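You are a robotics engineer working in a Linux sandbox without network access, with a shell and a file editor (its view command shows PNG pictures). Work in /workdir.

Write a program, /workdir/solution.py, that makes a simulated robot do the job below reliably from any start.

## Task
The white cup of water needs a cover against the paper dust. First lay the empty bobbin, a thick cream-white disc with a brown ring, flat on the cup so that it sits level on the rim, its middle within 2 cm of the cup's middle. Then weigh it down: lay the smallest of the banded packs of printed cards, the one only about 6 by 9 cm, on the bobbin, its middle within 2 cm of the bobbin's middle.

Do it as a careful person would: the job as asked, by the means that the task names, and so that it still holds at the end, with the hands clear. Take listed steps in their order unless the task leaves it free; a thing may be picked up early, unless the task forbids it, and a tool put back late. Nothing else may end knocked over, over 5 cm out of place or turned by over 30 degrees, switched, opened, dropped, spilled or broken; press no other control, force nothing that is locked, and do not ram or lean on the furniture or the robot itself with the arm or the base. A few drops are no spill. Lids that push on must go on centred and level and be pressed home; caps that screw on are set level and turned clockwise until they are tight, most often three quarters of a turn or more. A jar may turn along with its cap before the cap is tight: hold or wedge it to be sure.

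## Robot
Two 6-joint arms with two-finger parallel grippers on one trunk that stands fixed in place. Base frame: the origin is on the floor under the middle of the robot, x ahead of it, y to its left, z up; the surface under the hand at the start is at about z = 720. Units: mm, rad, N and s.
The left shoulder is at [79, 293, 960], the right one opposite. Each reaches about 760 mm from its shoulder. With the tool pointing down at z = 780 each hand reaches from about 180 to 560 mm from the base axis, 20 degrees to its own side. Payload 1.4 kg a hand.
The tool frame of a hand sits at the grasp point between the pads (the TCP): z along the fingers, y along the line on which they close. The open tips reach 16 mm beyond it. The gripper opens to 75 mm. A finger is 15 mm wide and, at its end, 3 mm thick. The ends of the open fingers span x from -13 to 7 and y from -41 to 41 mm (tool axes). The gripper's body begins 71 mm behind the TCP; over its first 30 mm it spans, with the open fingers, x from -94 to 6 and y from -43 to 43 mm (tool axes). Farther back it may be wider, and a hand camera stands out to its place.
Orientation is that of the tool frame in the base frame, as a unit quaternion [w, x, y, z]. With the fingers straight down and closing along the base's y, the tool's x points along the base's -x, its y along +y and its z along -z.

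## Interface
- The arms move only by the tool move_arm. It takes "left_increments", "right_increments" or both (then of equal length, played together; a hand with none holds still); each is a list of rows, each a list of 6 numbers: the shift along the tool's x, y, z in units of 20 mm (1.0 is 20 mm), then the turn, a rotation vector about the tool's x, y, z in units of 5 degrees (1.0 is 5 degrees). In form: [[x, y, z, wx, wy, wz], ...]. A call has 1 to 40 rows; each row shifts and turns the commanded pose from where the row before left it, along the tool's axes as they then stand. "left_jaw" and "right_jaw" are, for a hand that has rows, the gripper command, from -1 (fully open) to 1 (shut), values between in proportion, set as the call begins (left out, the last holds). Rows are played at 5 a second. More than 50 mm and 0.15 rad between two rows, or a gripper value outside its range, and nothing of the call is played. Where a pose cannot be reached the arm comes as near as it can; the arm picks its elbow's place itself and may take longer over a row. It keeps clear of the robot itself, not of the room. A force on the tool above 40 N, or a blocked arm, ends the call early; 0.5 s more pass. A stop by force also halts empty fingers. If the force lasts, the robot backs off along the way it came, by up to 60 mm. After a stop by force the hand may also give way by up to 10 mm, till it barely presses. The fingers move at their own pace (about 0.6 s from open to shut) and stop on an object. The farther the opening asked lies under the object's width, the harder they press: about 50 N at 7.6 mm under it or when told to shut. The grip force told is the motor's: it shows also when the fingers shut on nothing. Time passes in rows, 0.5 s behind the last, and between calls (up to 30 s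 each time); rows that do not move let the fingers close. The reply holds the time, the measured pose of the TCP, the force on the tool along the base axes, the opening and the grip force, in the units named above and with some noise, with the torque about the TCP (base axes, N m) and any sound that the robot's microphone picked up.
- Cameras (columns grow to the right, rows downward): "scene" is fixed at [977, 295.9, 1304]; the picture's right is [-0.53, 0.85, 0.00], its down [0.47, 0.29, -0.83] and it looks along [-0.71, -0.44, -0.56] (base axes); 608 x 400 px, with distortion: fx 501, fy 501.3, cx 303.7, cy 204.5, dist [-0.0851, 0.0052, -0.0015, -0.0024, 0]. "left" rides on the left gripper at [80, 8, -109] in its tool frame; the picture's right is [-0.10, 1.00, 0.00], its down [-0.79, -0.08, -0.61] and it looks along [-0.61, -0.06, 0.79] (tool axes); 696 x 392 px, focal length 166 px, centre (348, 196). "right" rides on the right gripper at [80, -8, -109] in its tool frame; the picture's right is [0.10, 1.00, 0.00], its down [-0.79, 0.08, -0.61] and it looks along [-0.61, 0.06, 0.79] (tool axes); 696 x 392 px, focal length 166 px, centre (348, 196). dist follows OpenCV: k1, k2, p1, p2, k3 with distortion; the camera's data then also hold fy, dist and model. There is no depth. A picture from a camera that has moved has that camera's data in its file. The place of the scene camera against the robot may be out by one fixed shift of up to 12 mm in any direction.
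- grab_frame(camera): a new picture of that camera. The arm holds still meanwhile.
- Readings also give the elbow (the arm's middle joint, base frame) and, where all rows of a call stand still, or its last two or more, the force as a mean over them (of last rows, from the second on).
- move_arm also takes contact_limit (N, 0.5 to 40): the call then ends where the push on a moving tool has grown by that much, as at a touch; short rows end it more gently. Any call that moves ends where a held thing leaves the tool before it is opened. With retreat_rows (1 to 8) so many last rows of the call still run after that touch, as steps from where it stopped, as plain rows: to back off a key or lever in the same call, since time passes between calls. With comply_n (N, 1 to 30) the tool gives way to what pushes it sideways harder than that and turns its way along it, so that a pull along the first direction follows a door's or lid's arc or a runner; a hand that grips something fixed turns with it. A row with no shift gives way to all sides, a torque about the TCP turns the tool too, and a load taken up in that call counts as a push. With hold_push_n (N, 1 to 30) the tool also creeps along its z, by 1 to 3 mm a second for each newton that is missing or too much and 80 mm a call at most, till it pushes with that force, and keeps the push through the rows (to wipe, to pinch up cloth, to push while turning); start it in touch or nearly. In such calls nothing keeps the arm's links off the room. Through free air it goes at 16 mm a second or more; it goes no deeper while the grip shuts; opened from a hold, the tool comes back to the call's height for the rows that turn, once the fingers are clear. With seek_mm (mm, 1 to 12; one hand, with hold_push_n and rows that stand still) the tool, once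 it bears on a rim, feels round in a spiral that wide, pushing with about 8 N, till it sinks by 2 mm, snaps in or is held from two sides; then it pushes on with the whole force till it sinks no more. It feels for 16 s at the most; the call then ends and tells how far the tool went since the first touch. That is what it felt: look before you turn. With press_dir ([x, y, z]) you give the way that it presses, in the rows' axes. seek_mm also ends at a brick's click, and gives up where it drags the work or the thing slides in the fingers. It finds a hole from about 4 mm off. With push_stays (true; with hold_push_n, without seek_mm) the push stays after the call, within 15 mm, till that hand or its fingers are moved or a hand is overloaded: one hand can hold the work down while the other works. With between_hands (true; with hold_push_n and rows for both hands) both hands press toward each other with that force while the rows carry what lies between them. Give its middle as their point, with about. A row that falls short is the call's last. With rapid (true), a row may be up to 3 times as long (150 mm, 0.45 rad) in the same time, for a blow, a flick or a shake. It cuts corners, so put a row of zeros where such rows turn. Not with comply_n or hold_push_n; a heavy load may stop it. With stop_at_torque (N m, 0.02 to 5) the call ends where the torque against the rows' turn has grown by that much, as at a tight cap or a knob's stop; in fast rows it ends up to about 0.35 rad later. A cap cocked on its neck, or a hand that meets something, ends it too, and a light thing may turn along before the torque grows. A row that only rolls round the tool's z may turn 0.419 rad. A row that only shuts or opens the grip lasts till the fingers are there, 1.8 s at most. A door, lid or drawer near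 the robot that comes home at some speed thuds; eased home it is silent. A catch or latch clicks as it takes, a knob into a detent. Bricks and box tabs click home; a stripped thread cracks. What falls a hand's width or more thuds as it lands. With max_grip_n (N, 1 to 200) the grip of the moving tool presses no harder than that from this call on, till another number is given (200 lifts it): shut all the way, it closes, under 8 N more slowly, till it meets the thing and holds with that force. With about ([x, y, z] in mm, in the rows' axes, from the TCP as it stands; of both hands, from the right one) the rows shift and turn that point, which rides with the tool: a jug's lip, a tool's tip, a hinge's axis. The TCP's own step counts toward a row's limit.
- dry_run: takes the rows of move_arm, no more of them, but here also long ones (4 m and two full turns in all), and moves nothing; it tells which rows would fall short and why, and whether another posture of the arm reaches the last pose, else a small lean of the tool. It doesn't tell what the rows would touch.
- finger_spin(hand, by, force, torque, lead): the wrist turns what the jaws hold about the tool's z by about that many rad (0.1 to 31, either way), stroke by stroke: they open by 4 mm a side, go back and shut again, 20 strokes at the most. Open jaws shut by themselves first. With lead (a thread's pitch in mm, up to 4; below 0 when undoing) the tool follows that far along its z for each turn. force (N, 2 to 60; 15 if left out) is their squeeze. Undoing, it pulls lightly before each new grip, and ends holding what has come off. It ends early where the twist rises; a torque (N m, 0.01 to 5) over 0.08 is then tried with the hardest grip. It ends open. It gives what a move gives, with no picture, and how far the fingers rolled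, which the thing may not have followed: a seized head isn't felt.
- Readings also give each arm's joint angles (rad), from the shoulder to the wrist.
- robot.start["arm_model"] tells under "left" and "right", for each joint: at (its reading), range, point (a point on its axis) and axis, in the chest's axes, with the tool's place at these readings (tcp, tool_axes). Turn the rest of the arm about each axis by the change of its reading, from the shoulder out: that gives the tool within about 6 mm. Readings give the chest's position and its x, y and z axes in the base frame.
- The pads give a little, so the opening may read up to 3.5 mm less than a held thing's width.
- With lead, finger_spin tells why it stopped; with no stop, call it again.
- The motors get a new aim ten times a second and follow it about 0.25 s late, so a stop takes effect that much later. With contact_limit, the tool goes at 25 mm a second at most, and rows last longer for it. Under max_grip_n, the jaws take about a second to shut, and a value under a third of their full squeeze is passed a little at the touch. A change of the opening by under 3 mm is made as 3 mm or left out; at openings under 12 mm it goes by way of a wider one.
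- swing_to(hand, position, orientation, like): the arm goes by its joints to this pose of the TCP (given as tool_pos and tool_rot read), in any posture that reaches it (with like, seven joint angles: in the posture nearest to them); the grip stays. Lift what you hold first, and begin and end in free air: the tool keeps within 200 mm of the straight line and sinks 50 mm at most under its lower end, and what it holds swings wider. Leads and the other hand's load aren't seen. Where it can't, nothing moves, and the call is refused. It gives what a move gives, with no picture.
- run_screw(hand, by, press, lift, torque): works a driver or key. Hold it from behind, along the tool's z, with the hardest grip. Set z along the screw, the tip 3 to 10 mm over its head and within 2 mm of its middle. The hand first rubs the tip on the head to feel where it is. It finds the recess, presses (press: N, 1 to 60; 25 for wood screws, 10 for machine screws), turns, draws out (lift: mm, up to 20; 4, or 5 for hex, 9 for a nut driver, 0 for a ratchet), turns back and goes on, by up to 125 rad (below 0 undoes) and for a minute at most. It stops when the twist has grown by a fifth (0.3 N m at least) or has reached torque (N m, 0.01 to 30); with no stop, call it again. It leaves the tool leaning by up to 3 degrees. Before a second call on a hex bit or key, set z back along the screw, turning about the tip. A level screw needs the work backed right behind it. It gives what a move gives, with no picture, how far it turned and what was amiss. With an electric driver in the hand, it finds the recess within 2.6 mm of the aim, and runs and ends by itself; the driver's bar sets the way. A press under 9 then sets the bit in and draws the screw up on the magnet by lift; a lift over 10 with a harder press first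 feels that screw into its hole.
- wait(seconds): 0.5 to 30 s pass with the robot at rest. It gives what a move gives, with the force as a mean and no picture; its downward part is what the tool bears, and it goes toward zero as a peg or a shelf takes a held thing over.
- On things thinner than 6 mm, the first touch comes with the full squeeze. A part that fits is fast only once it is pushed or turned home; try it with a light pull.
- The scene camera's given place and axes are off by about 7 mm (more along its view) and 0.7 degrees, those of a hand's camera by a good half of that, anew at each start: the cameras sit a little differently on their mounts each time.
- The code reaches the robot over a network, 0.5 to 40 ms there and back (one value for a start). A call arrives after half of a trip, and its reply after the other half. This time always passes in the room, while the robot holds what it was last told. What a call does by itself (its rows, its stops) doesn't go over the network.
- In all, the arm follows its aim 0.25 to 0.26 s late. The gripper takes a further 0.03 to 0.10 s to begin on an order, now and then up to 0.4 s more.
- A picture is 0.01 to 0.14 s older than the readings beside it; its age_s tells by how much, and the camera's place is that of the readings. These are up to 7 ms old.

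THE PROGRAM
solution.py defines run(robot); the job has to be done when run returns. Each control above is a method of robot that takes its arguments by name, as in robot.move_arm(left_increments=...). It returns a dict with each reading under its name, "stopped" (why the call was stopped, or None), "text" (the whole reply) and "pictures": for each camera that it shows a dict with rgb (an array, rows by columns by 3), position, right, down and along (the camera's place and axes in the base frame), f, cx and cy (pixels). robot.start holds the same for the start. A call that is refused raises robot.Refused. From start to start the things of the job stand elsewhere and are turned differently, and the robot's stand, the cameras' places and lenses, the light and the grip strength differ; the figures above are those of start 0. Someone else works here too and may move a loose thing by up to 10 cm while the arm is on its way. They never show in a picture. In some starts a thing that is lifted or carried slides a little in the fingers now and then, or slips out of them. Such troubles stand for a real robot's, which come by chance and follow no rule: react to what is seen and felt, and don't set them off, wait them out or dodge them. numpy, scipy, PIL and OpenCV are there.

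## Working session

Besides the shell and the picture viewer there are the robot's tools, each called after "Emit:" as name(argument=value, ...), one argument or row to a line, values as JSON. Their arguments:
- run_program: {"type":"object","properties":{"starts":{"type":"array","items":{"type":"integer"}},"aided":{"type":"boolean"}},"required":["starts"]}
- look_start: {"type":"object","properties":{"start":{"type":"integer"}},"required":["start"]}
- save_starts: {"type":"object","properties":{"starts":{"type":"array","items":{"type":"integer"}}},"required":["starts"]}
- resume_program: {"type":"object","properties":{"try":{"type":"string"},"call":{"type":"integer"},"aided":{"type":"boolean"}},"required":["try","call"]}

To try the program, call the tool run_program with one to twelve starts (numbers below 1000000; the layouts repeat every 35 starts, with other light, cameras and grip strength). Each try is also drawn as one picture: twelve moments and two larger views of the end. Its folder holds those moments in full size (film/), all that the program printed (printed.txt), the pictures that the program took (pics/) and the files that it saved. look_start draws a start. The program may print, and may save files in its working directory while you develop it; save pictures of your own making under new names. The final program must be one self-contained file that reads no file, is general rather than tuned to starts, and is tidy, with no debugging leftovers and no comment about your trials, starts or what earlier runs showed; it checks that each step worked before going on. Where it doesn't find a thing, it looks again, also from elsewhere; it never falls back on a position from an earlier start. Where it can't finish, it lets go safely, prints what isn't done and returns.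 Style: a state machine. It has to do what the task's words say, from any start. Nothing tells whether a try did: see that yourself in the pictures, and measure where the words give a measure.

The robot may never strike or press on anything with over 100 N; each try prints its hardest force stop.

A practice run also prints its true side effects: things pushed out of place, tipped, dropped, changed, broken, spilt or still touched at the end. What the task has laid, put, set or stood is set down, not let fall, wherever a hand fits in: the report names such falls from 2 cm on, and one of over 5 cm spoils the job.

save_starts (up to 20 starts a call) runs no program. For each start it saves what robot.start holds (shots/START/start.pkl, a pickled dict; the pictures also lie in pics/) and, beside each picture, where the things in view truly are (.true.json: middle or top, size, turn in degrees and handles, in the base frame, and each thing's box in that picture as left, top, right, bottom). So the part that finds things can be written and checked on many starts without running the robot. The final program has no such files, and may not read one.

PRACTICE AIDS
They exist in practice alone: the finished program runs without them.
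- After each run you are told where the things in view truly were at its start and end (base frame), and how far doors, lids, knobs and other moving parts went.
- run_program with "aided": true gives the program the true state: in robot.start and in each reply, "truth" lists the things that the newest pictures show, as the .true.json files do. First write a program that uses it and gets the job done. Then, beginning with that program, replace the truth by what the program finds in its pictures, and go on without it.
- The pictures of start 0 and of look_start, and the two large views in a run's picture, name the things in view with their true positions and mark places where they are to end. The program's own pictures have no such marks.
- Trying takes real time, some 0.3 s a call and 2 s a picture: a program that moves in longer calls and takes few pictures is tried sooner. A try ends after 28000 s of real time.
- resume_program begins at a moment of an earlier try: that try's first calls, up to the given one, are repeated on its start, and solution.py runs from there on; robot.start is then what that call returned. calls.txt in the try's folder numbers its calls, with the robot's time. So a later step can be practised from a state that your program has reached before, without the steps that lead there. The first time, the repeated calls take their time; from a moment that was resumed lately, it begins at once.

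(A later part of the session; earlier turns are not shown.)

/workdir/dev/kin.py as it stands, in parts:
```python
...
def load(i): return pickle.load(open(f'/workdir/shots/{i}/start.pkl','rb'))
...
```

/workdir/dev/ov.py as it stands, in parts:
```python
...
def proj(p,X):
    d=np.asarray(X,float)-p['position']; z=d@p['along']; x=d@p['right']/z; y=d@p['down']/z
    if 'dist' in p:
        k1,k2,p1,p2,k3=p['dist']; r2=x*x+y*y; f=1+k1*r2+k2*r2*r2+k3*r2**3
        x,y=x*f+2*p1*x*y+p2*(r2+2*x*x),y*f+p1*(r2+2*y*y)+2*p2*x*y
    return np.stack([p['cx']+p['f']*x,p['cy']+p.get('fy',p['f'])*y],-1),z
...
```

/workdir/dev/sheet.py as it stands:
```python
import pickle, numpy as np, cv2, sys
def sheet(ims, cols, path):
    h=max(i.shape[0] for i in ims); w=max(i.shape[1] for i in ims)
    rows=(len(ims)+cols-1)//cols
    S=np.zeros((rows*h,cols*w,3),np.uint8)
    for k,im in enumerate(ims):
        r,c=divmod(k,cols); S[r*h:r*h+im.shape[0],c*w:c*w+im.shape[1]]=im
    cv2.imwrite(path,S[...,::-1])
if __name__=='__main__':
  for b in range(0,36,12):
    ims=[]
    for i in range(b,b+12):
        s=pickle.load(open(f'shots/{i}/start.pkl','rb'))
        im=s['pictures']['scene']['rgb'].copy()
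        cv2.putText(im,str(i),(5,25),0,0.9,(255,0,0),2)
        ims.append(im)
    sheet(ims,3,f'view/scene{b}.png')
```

View /workdir/view/m.png

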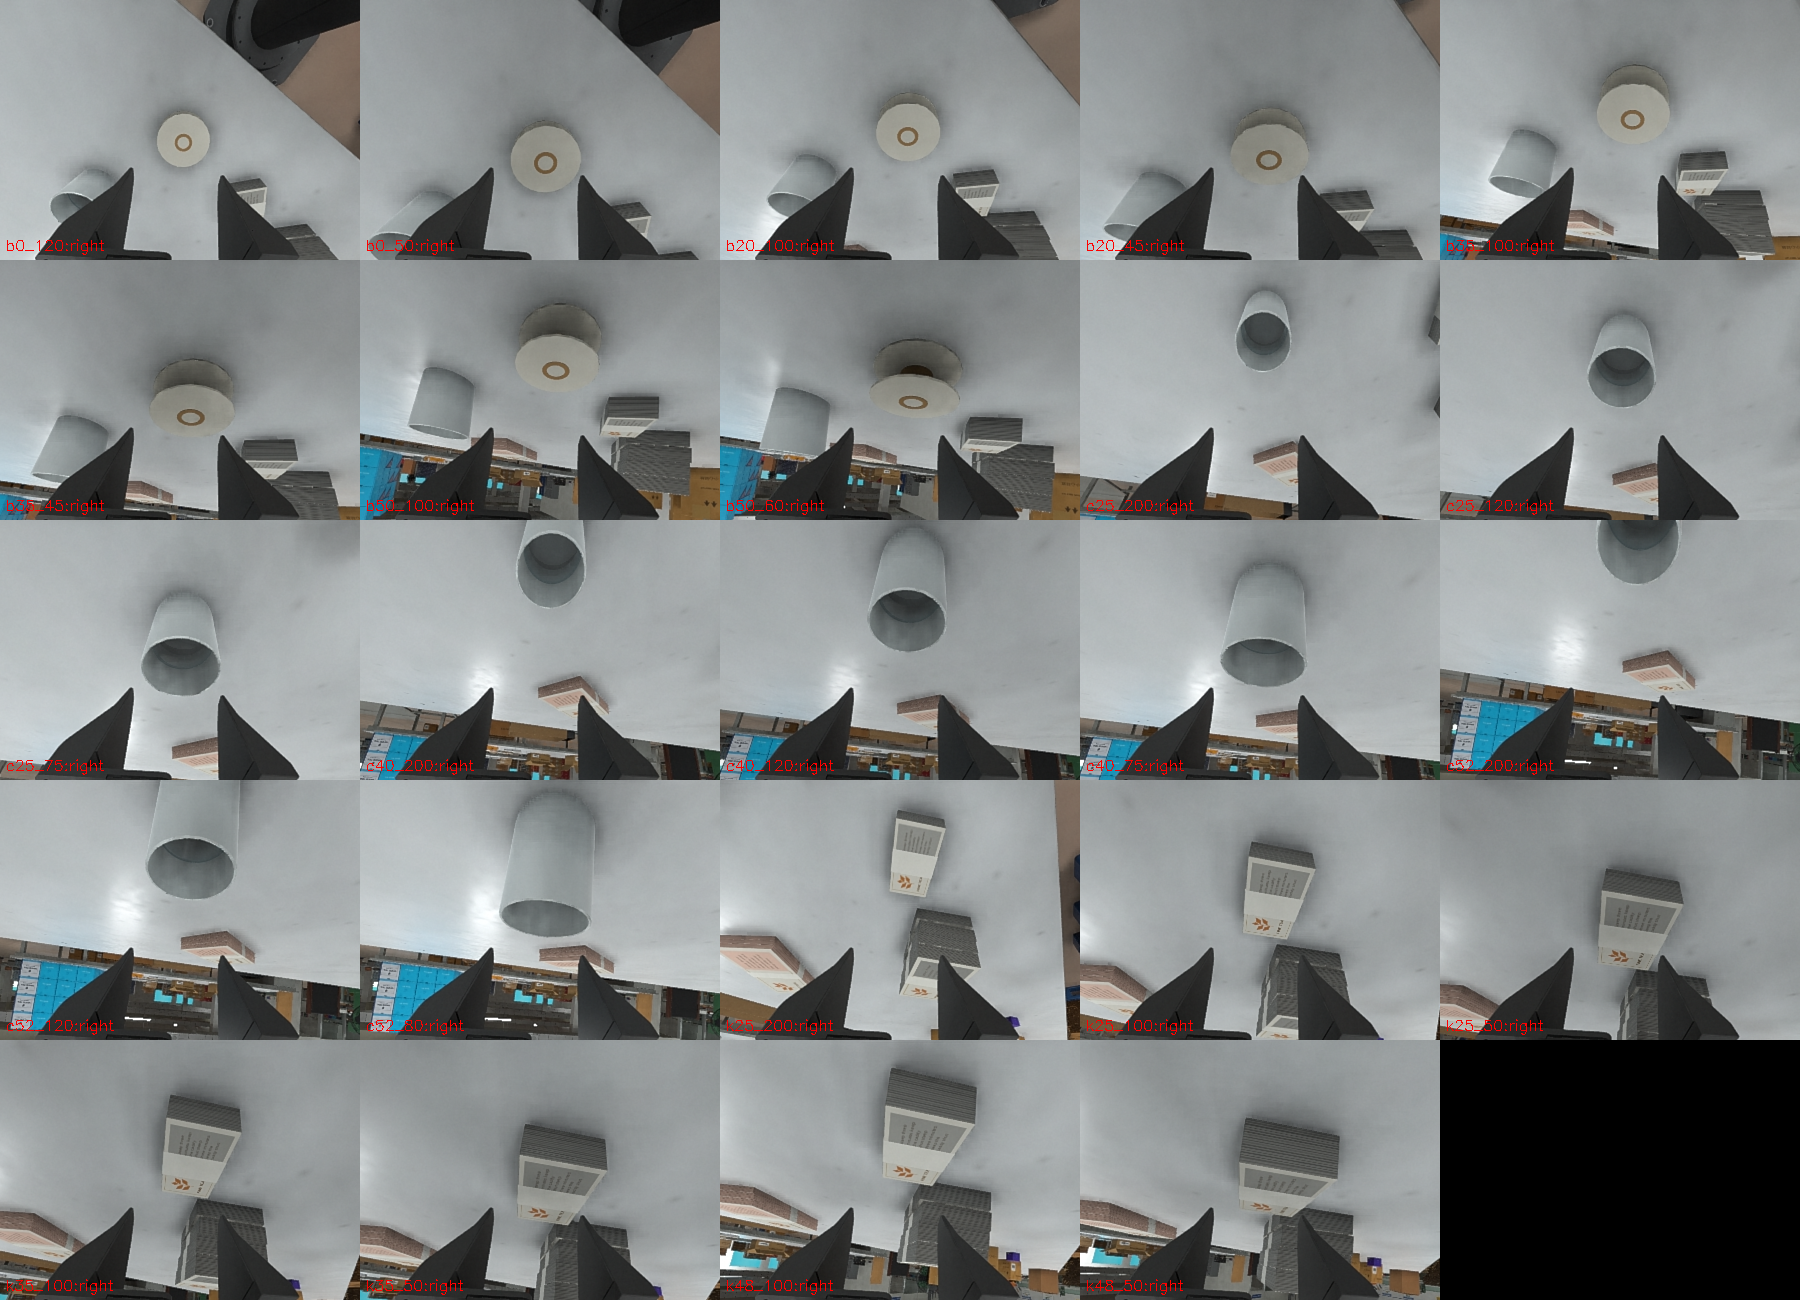

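```bash
cd /workdir && cat > dev/z2.py <<'E'
import sys, cv2, numpy as np, pickle, re
sys.path.insert(0,'/workdir/dev')
from sheet import sheet
L={l[0]:l for l in pickle.load(open('runs/004_start22/log.pkl','rb'))}
def crop(tag,cx,cy,r=60,k=5):
    im=L[tag+':right'][4]['pictures']['right']['rgb']
    im=cv2.resize(im[cy-r:cy+r,cx-r:cx+r],None,fx=k,fy=k,interpolation=cv2.INTER_CUBIC)
    return np.clip(im*1.3,0,255).astype(np.uint8)
ims=[crop('b0_50',352,160),crop('b50_60',365,120),crop('c25_75',350,125),crop('c52_80',358,110),crop('k35_100',370,105),crop('k48_50',375,130)]
sheet(ims,3,'view/m.png')
E
python3 dev/z2.py
```

```text
(no output)
```

View /workdir/view/m.png

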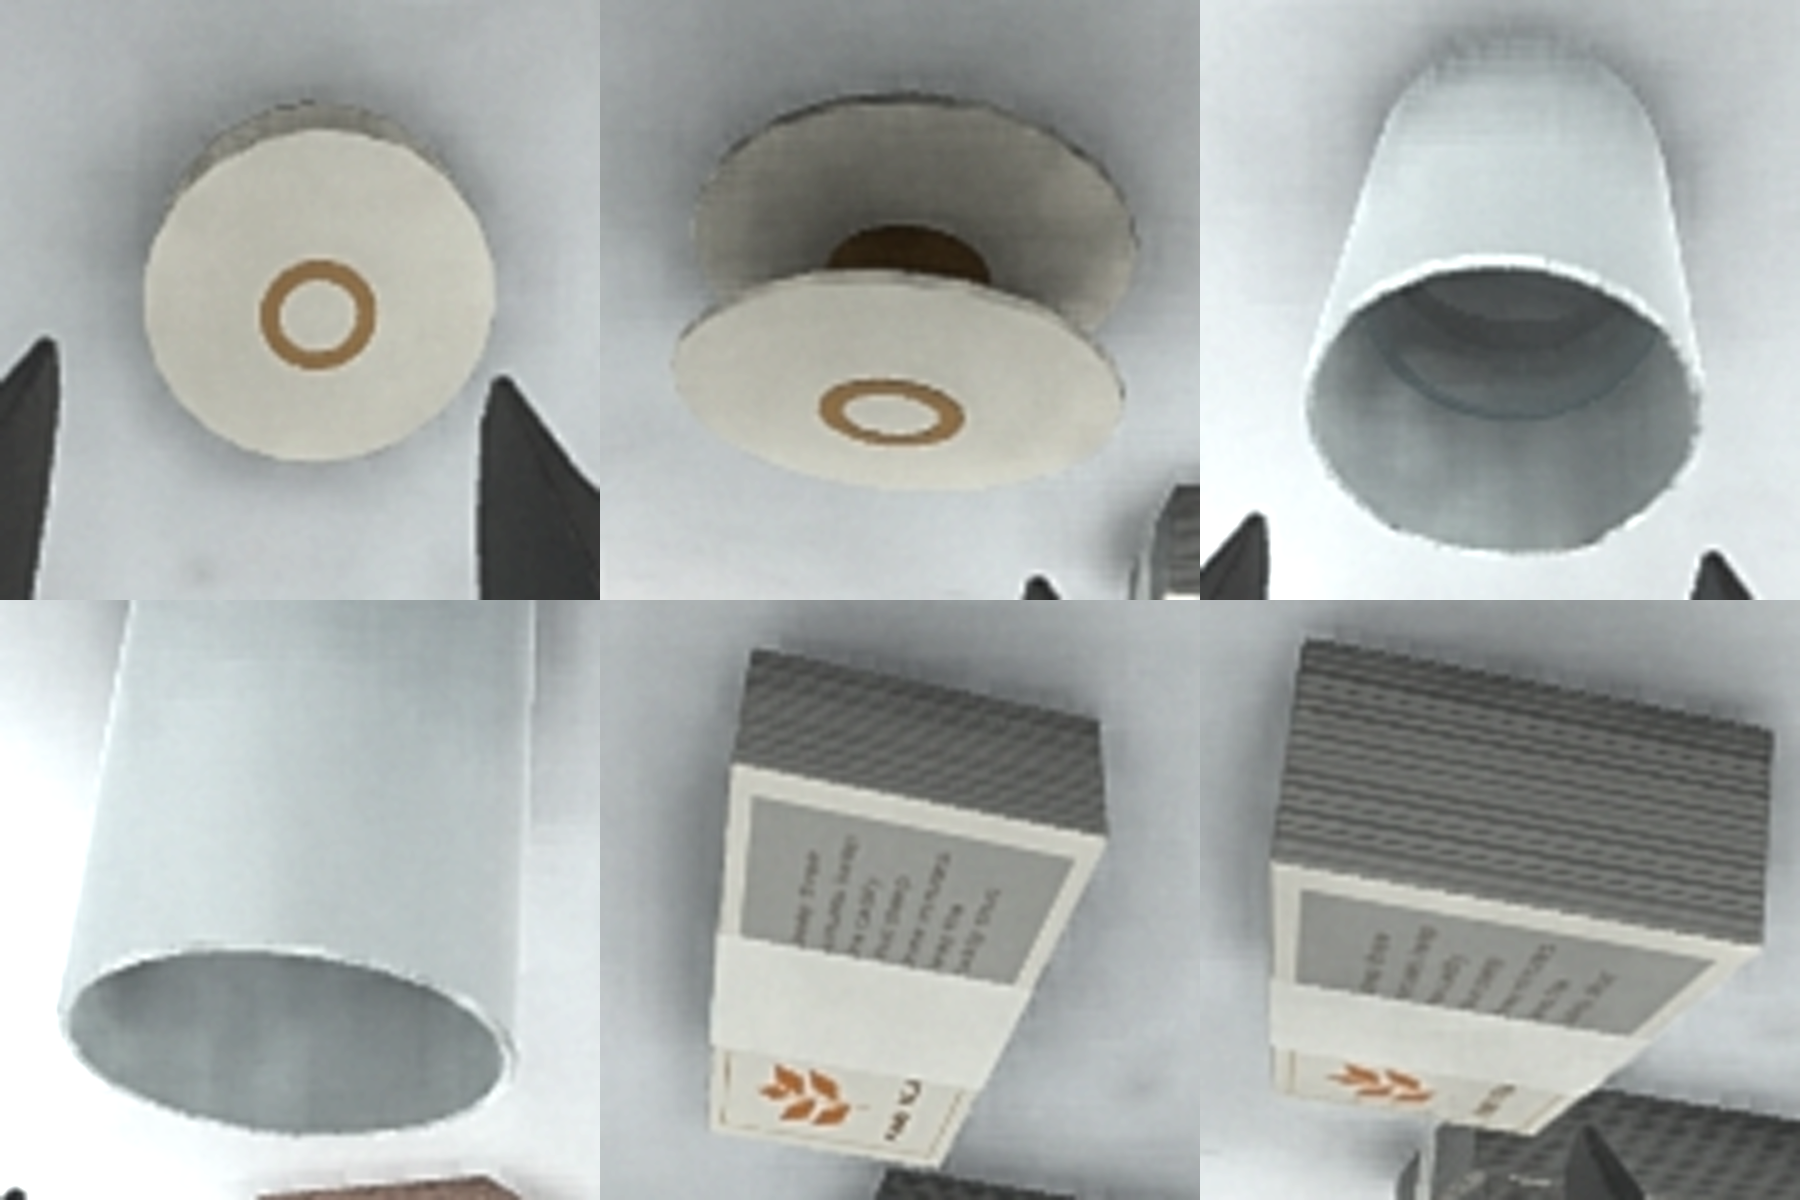

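```bash
cd /workdir && cat > dev/vis.py <<'E'
import cv2
import numpy as np
from scipy.spatial.transform import Rotation

UP = np.array([0.0, 0.0, 1.0])


def turn(vector):
    return cv2.Rodrigues(np.asarray(vector, float))[0]


def turn_of(matrix):
    return Rotation.from_matrix(matrix).as_rotvec()


def unit(v):
    return v / (np.linalg.norm(v, axis=-1, keepdims=True) + 1e-12)


class Pose:
    def __init__(self, p, R=None):
        self.p = np.array(p, float)
        self.R = np.eye(3) if R is None else np.array(R, float)

    def __matmul__(self, other):
        return Pose(self.p + self.R @ other.p, self.R @ other.R)

    def inverse(self):
        return Pose(-self.R.T @ self.p, self.R.T)

    def apply(self, points):
        return points @ self.R.T + self.p

    def local(self, points):
        return (points - self.p) @ self.R

    def moved(self, shift, spin=(0, 0, 0)):
        return Pose(self.p + shift, turn(spin) @ self.R)


# kinds of edge
DARK, CREAM, BROWN, ANY = range(4)


def prism(radius, low, high, sides=20):
    a = np.arange(sides) * 2 * np.pi / sides
    normals = np.vstack([np.c_[np.cos(a), np.sin(a), 0 * a], UP, -UP])
    return normals, np.r_[np.full(sides, radius), high, -low]


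def block(half):
    return np.vstack([np.eye(3), -np.eye(3)]), np.r_[half, half]


def blocked(solid, eye, points):
    normals, offsets = solid
    room = offsets - normals @ eye
    rate = (points - eye) @ normals.T
    rate = np.where(np.abs(rate) < 1e-9, 1e-9, rate)
    reach = room / rate
    enter = np.where(rate < 0, reach, 0.0).max(1)
    leave = np.where(rate > 0, reach, 1.0).min(1)
    return np.maximum(enter, 0.0) < np.minimum(leave, 1.0)


def circle(radius, z, count, kind, inward=1.0):
    a = (np.arange(count) + 0.5) * 2 * np.pi / count
    out = np.c_[np.cos(a), np.sin(a), 0 * a]
    return np.c_[out * radius + UP * z, np.cross(UP, out), -out * inward, np.full(count, kind)]


def line(a, b, inward, kind, spacing=3.0):
    a, b = np.array(a, float), np.array(b, float)
    count = max(2, int(np.linalg.norm(b - a) / spacing))
    t = (np.arange(count)[:, None] + 0.5) / count
    return np.c_[a + t * (b - a), np.tile(np.r_[unit(b - a), inward, kind], (count, 1))]


def flanks(radius, low, high, eye, kind):
    bearing = np.arctan2(eye[1], eye[0])
    spread = np.arccos(min(1.0, radius / max(np.hypot(eye[0], eye[1]), 1e-6)))
    rows = []
    for a in (bearing - spread, bearing + spread):
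        out = np.array([np.cos(a), np.sin(a), 0.0])
        rows.append(line(out * radius + UP * low, out * radius + UP * high, -out, kind))
    return np.vstack(rows)


class Bobbin:
    name = "bobbin"
    radius, half, flange, core, ring = 36.0, 13.0, 1.5, 14.0, (8.0, 12.0)
    def __init__(s):
        s.solids = [prism(s.radius - 0.8, s.half - s.flange, s.half - 0.1), prism(s.radius - 0.8, -s.half + 0.1, s.flange - s.half-0.1),
                  prism(s.core - 0.5, 1 - s.half, s.half - 1)]

    def edges(self, eye):
        side = 1.0 if eye[2] >= 0 else -1.0
        top = side * self.half
        inner = self.half - self.flange
        near = circle(self.radius, top, 64, CREAM)
        foot = circle(self.radius, -top, 64, CREAM)
        foot = foot[np.einsum("ij,ij->i", eye - foot[:, :3], foot[:, 6:9]) < 0]
        root = circle(self.core, -side * inner, 24, DARK)
        return np.vstack([near, foot, root, flanks(self.core, -inner, inner, eye, DARK),
                          circle(self.ring[1], top, 28, BROWN), circle(self.ring[0], top, 20, BROWN, -1.0)])


class Cup:
    name = "cup"
    radius, half, bore, water = 36.3, 37.5, 34.3, 0.0
    def __init__(s):
        s.solids = [prism(s.radius - 0.5, -s.half, s.half)]

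    def edges(self, eye):
        return np.vstack([circle(self.bore, self.half + 0.01, 72, DARK), flanks(self.radius, 12 - self.half, self.half - 3, eye, ANY)])


class Pack:
    name = "pack"
    band = 15.0
    panel = (15.0, 41.0, 26.0)
    def __init__(s, half=(45.0, 30.0, 15.0), print_=True):
        s.size = np.array(half); s.half = half[2]
        s.solids = [block(s.size - 0.3)]; s.print_ = print_

    def edges(self, eye):
        axes = np.eye(3)
        rows = []
        faces = [(i, s) for i in range(3) for s in (1.0, -1.0)]
        seen = {f: f[1] * eye[f[0]] > self.size[f[0]] + 0.03 * np.linalg.norm(eye) for f in faces}
        for f in faces:
            if not seen[f]:
                continue
            for g in faces:
                if g[0] == f[0]:
                    continue
                if f == (2, 1.0):
                    if seen[g]:
                        continue
                    kind = CREAM
                elif seen[g] and g != (2, 1.0):
                    continue
                else:
                    kind = DARK
                k = 3 - f[0] - g[0]
                middle = (axes[f[0]] * f[1] + axes[g[0]] * g[1]) * self.size
                run = axes[k] * (self.size[k] - 1.0)
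                row = line(middle - run, middle + run, -axes[g[0]] * g[1], kind)
                if k == 0:
                    row[np.abs(row[:, 0]) < self.band, 9] = ANY
                rows.append(row)
            if f[0] == 1 and self.print_:
                for s in (1.0, -1.0):
                    y = f[1] * self.size[1]
                    rows.append(line((s * self.band, y, 2 - self.half), (s * self.band, y, self.half - 2), axes[0] * s, DARK))
        if seen[2, 1.0] and self.print_:
            a, b, w = self.panel
            z = self.half
            rows += [line((a, -w, z), (a, w, z), axes[0], DARK), line((b, -w, z), (b, w, z), -axes[0], DARK),
                     line((a, w, z), (b, w, z), -axes[1], DARK), line((a, -w, z), (b, -w, z), axes[1], DARK)]
        return np.vstack(rows)


class View:
    def __init__(self, picture, pose=None):
        self.f = np.array([picture["f"], picture.get("fy", picture["f"])])
        self.centre = np.array([picture["cx"], picture["cy"]]) - 0.5
        self.dist = picture.get("dist")
        self.pose = pose or Pose(picture["position"], Rotation.from_matrix(np.c_[picture["right"], picture["down"], picture["along"]]).as_matrix())
        self.rgb = np.asarray(picture["rgb"], np.float32)
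        rgb = self.rgb
        light = rgb.mean(2)
        pale = (light > np.percentile(light, 55)) & (rgb.max(2) - rgb.min(2) < 0.22 * light)
        rgb = rgb / np.median(rgb[pale] if pale.any() else rgb.reshape(-1, 3), axis=0).astype(np.float32)
        self.light = rgb.mean(2)
        self.warm = rgb[..., 0] - rgb[..., 2]
        self.slopes = np.dstack([cv2.Sobel(cv2.GaussianBlur(channel, (0, 0), blur), cv2.CV_32F, dx, 1 - dx, ksize=1) / 2
                                 for channel, blur in ((self.light, 0.7), (self.warm, 1.0)) for dx in (1, 0)])
        self.size = np.array(light.shape[::-1])
        self.screens = []
        self._maps = {}

    def project(self, points):
        c = self.pose.local(points)
        xy = c[..., :2] / np.maximum(c[..., 2:], 1e-3)
        if self.dist is not None:
            k1, k2, p1, p2, k3 = self.dist
            x, y = xy[..., 0], xy[..., 1]
            r2 = np.minimum(x * x + y * y, 2.0)
            gain = 1 + r2 * (k1 + r2 * (k2 + r2 * k3))
            xy = np.stack([x * gain + 2 * p1 * x * y + p2 * (r2 + 2 * x * x), y * gain + p1 * (r2 + 2 * y * y) + 2 * p2 * x * y], -1)
        return xy * self.f + self.centre

    def ray(self, pixel):
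        xy = (np.asarray(pixel, float) - self.centre) / self.f
        for _ in range(0 if self.dist is None else 6):
            xy = xy + (pixel - self.project(self.pose.apply(np.r_[xy, 1.0] * 100))) / self.f
        return unit(self.pose.R @ np.r_[xy, 1.0])

    def inside(self, pixels, margin=3):
        return ((pixels >= margin) & (pixels <= self.size - 1 - margin)).all(-1)

    def outline(self, shape, pose, clip=True):
        """Visible edge samples: body points, pixels, picture normals, kinds."""
        eye = pose.local(self.pose.p)
        rows = shape.edges(eye)
        for solid in shape.solids:
            rows = rows[~blocked(solid, eye, rows[:, :3])]
        world = pose.apply(rows[:, :3])
        keep = np.ones(len(rows), bool)
        for solid, place in self.screens:
            keep &= ~blocked(solid, place.local(self.pose.p), place.local(world))
        pixels = self.project(world)
        along = unit(self.project(world + rows[:, 3:6] @ pose.R.T * 0.2) - pixels)
        normals = along[:, ::-1] * [1.0, -1.0]
        inward = self.project(world + rows[:, 6:9] @ pose.R.T * 0.2) - pixels
        normals *= np.where((normals * inward).sum(1) < 0, -1.0, 1.0)[:, None]
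        if clip:
            keep &= self.inside(pixels)
        return rows[keep, :3], pixels[keep], normals[keep], rows[keep, 9].astype(int)

    def sample(self, image, pixels):
        pixels = pixels.astype(np.float32)
        return cv2.remap(image, pixels[..., 0], pixels[..., 1], cv2.INTER_LINEAR, borderMode=cv2.BORDER_REPLICATE)

    def votes(self, kind, octant):
        if (kind, octant) not in self._maps:
            a = octant * np.pi / 8
            normal = np.array([np.cos(a), np.sin(a)], np.float32)
            score = likeness(self.slopes, normal, kind)[1].astype(np.float32)
            score = cv2.GaussianBlur(cv2.dilate(score, np.ones((3, 3))), (0, 0), 0.8)
            self._maps[kind, octant] = np.pad(score, PAD)
        return self._maps[kind, octant]


PAD = 100


def likeness(slopes, normals, kinds):
    """Edge strength across the normals, and a score up to 1 that also asks for the right direction."""
    nx, ny = normals[..., 0], normals[..., 1]
    dl, dw = slopes[..., 0] * nx + slopes[..., 1] * ny, slopes[..., 2] * nx + slopes[..., 3] * ny
    tl, tw = slopes[..., 1] * nx - slopes[..., 0] * ny, slopes[..., 3] * nx - slopes[..., 2] * ny
    strength = np.choose(kinds, [-dl, 0.7 * np.abs(dl) + 1.5 * dw, 0.7 * (dw - dl), np.abs(dl)])
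    strength = np.maximum(strength, 0.0)
    return strength, strength ** 2 / (strength ** 2 + 6 * (tl ** 2 + 0.5 * tw ** 2) + 0.012 ** 2)


def slide(view, shape, pose, reach):
    """Best shift of the shape's outline in the picture: (score, pose)."""
    _, pixels, normals, kinds = view.outline(shape, pose, clip=False)
    keep = view.inside(pixels, reach + 1 - PAD)
    if keep.sum() < 20:
        return 0.0, pose
    pixels, normals, kinds = pixels[keep], normals[keep], kinds[keep]
    octants = np.round(np.arctan2(normals[:, 1], normals[:, 0]) * 8 / np.pi).astype(int) % 16
    total = np.zeros((2 * reach + 1,) * 2, np.float32)
    for (u, v), octant, kind in zip(np.round(pixels).astype(int) + PAD - reach, octants, kinds):
        total += view.votes(kind, octant)[v:v + 2 * reach + 1, u:u + 2 * reach + 1]
    dv, du = np.unravel_index(total.argmax(), total.shape)
    middle = view.project(pose.p)
    depth = view.pose.local(pose.p)[2]
    ray = view.ray(middle + [du - reach, dv - reach])
    return total.max() / len(pixels), Pose(view.pose.p + ray * depth / (ray @ view.pose.R[:, 2]), pose.R)


def measure(view, shape, pose, reach):
    """For each visible edge sample: body point, normal, where the edge lies along it, and its score."""
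    points, pixels, normals, kinds = view.outline(shape, pose)
    if not len(points):
        return points, normals, np.zeros(0), np.zeros(0)
    steps = np.arange(-reach - 0.5, reach + 0.51, 0.5)
    probes = pixels[:, None] + normals[:, None] * steps[:, None]
    along = normals[:, None, ::-1] * [1.0, -1.0]
    slopes = sum(view.sample(view.slopes, probes + along * k) for k in (-1, 0, 1)) / 3
    strength, score = likeness(slopes, normals[:, None], kinds[:, None])
    a, b, c = strength[:, :-2], strength[:, 1:-1], strength[:, 2:]
    merit = np.where((b >= a) & (b > c), score[:, 1:-1] * b ** 0.3 * np.exp(-0.5 * (steps[1:-1] / reach) ** 2), 0.0)
    i, best = np.arange(len(points)), merit.argmax(1)
    a, b, c = a[i, best], b[i, best], c[i, best]
    offset = steps[best + 1] + 0.25 * np.clip((a - c) / np.minimum(a - 2 * b + c, -1e-9), -1, 1)
    return points, normals, (pixels * normals).sum(1) + offset, np.where(merit[i, best] > 0, score[i, best + 1], 0.0)


def refine(view, parts, pose, prior, spread, reaches=(4, 3, 2, 2, 1.5, 1.5)):
    """parts: list of (shape, pose in group). Returns pose, quality, covariance"""
    information = np.diag(1.0 / np.asarray(spread, float) ** 2)
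    for reach in reaches:
        ms = []
        for shape, place in parts:
            m = measure(view, shape, pose @ place, reach)
            ms.append((place.apply(m[0]),) + m[1:])
        points, normals, target, score = [np.concatenate(x) for x in zip(*ms)]
        if len(points) < 10:
            return pose, 0.0, np.linalg.inv(information)
        for _ in range(3):
            world = pose.apply(points)
            pixels = view.project(world)
            miss = target - (pixels * normals).sum(1)
            pull = np.stack([((view.project(world + axis * 0.1) - pixels) * normals).sum(1) / 0.1 for axis in np.eye(3)], 1)
            jacobian = np.c_[pull, np.cross(world - pose.p, pull)]
            weight = score / (1 + (miss / (0.3 * reach)) ** 2) ** 2 / 0.7 ** 2
            normal = jacobian.T @ (jacobian * weight[:, None]) + information
            away = np.r_[pose.p - prior.p, turn_of(pose.R @ prior.R.T)]
            step = np.linalg.solve(normal, jacobian.T @ (weight * miss) - information @ away)
            pose = pose.moved(step[:3], step[3:])
    return pose, float(np.mean(score * np.exp(-0.5 * (miss / 0.8) ** 2))), np.linalg.inv(normal)
E
cat > dev/util.py <<'E'
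import sys, pickle, cv2, json, numpy as np
sys.path.insert(0,'/workdir/dev')
from sheet import sheet
np.set_printoptions(precision=1,suppress=True,linewidth=200)
COL=[(255,0,0),(0,200,0),(0,0,255),(255,0,255)]
def draw(view,items,r=60,k=4,centre=None):
    c=np.round(view.project(items[0][1].p) if centre is None else centre).astype(int)
    im=cv2.getRectSubPix(view.rgb,(2*r+1,2*r+1),(float(c[0]),float(c[1])))
    im=np.clip(cv2.resize(im,None,fx=k,fy=k,interpolation=cv2.INTER_CUBIC),0,255).astype(np.uint8)
    for shape,pose in items:
        _,px,n,kinds=view.outline(shape,pose)
        for p,kk in zip(px,kinds):
            q=(p-c+r+.5)*k-.5
            cv2.circle(im,(int(q[0]*16),int(q[1]*16)),14,COL[kk%4],-1,cv2.LINE_AA,4)
    return im
E
cat > dev/t1.py <<'E'
from util import *
from vis import *
import time
SH={'b':('empty bobbin',Bobbin()),'c':('wetting cup',Cup()),'k':('small banded card pack',Pack())}
def tpose(t): return Pose(t['centre'],turn(UP*np.radians(t['yaw'])))
d=sys.argv[1]; ims=[]
for l in pickle.load(open(d+'/log.pkl','rb')):
    if ':right' not in l[0]: continue
    v=View(l[4]['pictures']['right']); name,sh=SH[l[0][0]]
    t=[t for t in l[4]['truth'] if t['name']==name]
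    if not t: continue
    P=tpose(t[0]); t0=time.time()
    c=[]
    for s in (0.9,0.95,1,1.05,1.1):
        for a in (-5,0,5):
            rv=v.pose.R[:,0]*np.radians(a)
            c.append(slide(v,sh,Pose(v.pose.p+turn(rv)@(P.p-v.pose.p)*s,turn(rv)@P.R),30))
    c.sort(key=lambda x:-x[0])
    r=[refine(v,[(sh,Pose([0,0,0]))],p,P,[25,25,25,.1,.1,.1]) for s,p in c[:3]]
    Q,q,C=max(r,key=lambda x:x[1])
    T=P@Q.inverse()  # true = T @ reported
    E=turn_of(T.R)
    print(l[0],'%.2f %.2f'%(c[0][0],q),'rot(tool)',np.degrees(l[3].T@E),'sd',np.degrees(np.sqrt(np.diag(C)[3:])),'dTCP',T.apply(l[2])-l[2],'sd',np.sqrt(np.diag(C)[:3]),'%.2fs'%(time.time()-t0))
    ims.append(draw(v,[(sh,Q)],r=55,k=3))
sheet(ims,6,'view/m.png')
E
python3 dev/t1.py runs/004_start22
```

```text
b0_120:right 0.94 0.88 rot(tool) [-0.   1.9  0. ] sd [1.2 1.  5.7] dTCP [ 1.2 -7.4  1.4] sd [0.3 0.3 0.8] 0.30s
b0_50:right 0.93 0.87 rot(tool) [0.1 3.  0. ] sd [0.8 0.7 5.7] dTCP [ 3.4 -6.9  2.7] sd [0.2 0.2 0.5] 0.18s
b20_100:right 0.92 0.88 rot(tool) [ 0.7  3.3 -0.3] sd [0.7 0.6 5.7] dTCP [ 2.2 -7.3 -3. ] sd [0.4 0.2 0.5] 0.18s
b20_45:right 0.91 0.80 rot(tool) [ 1.5  4.5 -0.5] sd [0.7 0.6 5.7] dTCP [ 1.4 -6.5 -0.7] sd [0.4 0.3 0.4] 0.18s
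b35_100:right 0.91 0.86 rot(tool) [ 1.6  3.7 -1.1] sd [0.5 0.6 5.7] dTCP [ 2.2 -5.7 -6. ] sd [0.4 0.2 0.4] 0.18s
b35_45:right 0.85 0.71 rot(tool) [ 1.3  3.8 -0.9] sd [0.5 0.5 5.7] dTCP [ 2.3 -7.3 -4.6] sd [0.3 0.2 0.3] 0.20s
b50_100:right 0.87 0.74 rot(tool) [ 1.5  4.1 -1.8] sd [0.5 0.5 5.7] dTCP [ 3.6 -5.8 -9.6] sd [0.3 0.2 0.3] 0.20s
b50_60:right 0.86 0.67 rot(tool) [ 1.7  3.9 -2. ] sd [0.4 0.5 5.7] dTCP [ 3.5 -6.2 -7.6] sd [0.4 0.2 0.2] 0.24s
c25_200:right 0.92 0.78 rot(tool) [-0.3  4.5  0.3] sd [0.8 0.8 5.7] dTCP [ 5.3 -3.8 -5.2] sd [0.9 0.5 1. ] 0.11s
c25_120:right 0.87 0.75 rot(tool) [ 1.   4.3 -0.3] sd [0.8 0.6 5.7] dTCP [ 2.4  0.2 -4.7] sd [0.8 0.4 0.6] 0.12s
c25_75:right 0.82 0.65 rot(tool) [ 0.  4. -0.] sd [0.7 0.5 5.7] dTCP [ 3.2 -0.4 -5.4] sd [0.7 0.4 0.5] 0.12s
c40_200:right 0.89 0.78 rot(tool) [ 0.7  4.7 -0.6] sd [0.7 0.5 5.7] dTCP [ 5.9 -1.3 -8.5] sd [0.7 0.3 0.6] 0.11s
c40_120:right 0.83 0.73 rot(tool) [ 1.2  5.1 -0.9] sd [0.7 0.4 5.7] dTCP [ 3.2 -0.6 -6.1] sd [0.7 0.3 0.5] 0.11s
c40_75:right 0.81 0.63 rot(tool) [ 1.   4.3 -0.8] sd [0.5 0.4 5.7] dTCP [ 3.6  0.1 -8.1] sd [0.7 0.3 0.4] 0.11s
c52_200:right 0.51 0.91 rot(tool) [ 1.4  3.5 -1.8] sd [0.9 1.1 5.7] dTCP [  3.3  -0.4 -12.1] sd [0.9 0.4 0.6] 0.11s
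c52_120:right 0.85 0.67 rot(tool) [ 1.4  4.3 -1.8] sd [0.5 0.4 5.7] dTCP [  3.9  -1.8 -10. ] sd [0.6 0.2 0.3] 0.11s
c52_80:right 0.80 0.64 rot(tool) [ 1.1  4.8 -1.4] sd [0.6 0.3 5.7] dTCP [ 2.5 -1.1 -8.2] sd [0.7 0.3 0.2] 0.11s
k25_200:right 0.81 0.89 rot(tool) [ 0.5  4.3 -3.3] sd [0.7 0.6 0.3] dTCP [ 4.9 -8.3 -6.1] sd [0.2 0.3 0.6] 0.11s
k25_100:right 0.79 0.88 rot(tool) [ 0.7  4.4 -3.2] sd [0.5 0.4 0.3] dTCP [  5.1 -10.4  -5.4] sd [0.2 0.3 0.4] 0.10s
k25_50:right 0.77 0.85 rot(tool) [ 0.5  4.6 -3.4] sd [0.4 0.3 0.3] dTCP [  5.4 -11.2  -5.6] sd [0.1 0.2 0.3] 0.09s
k35_100:right 0.74 0.88 rot(tool) [ 0.7  4.5 -3.4] sd [0.4 0.3 0.3] dTCP [ 5.7 -8.5 -7.6] sd [0.2 0.3 0.3] 0.08s
k35_50:right 0.73 0.60 rot(tool) [ 1.   2.5 -3.3] sd [0.3 0.3 0.3] dTCP [ 10.4  -8.4 -12.1] sd [0.3 0.3 0.3] 0.10s
k48_100:right 0.65 0.56 rot(tool) [-3.6  4.6 -3.2] sd [0.3 0.3 0.3] dTCP [ 10.7 -12.5 -11.2] sd [0.3 0.3 0.3] 0.09s
k48_50:right 0.68 0.78 rot(tool) [ 0.6  4.5 -3.6] sd [0.2 0.2 0.3] dTCP [  5.5 -10.1 -10.1] sd [0.2 0.2 0.1] 0.09s
```

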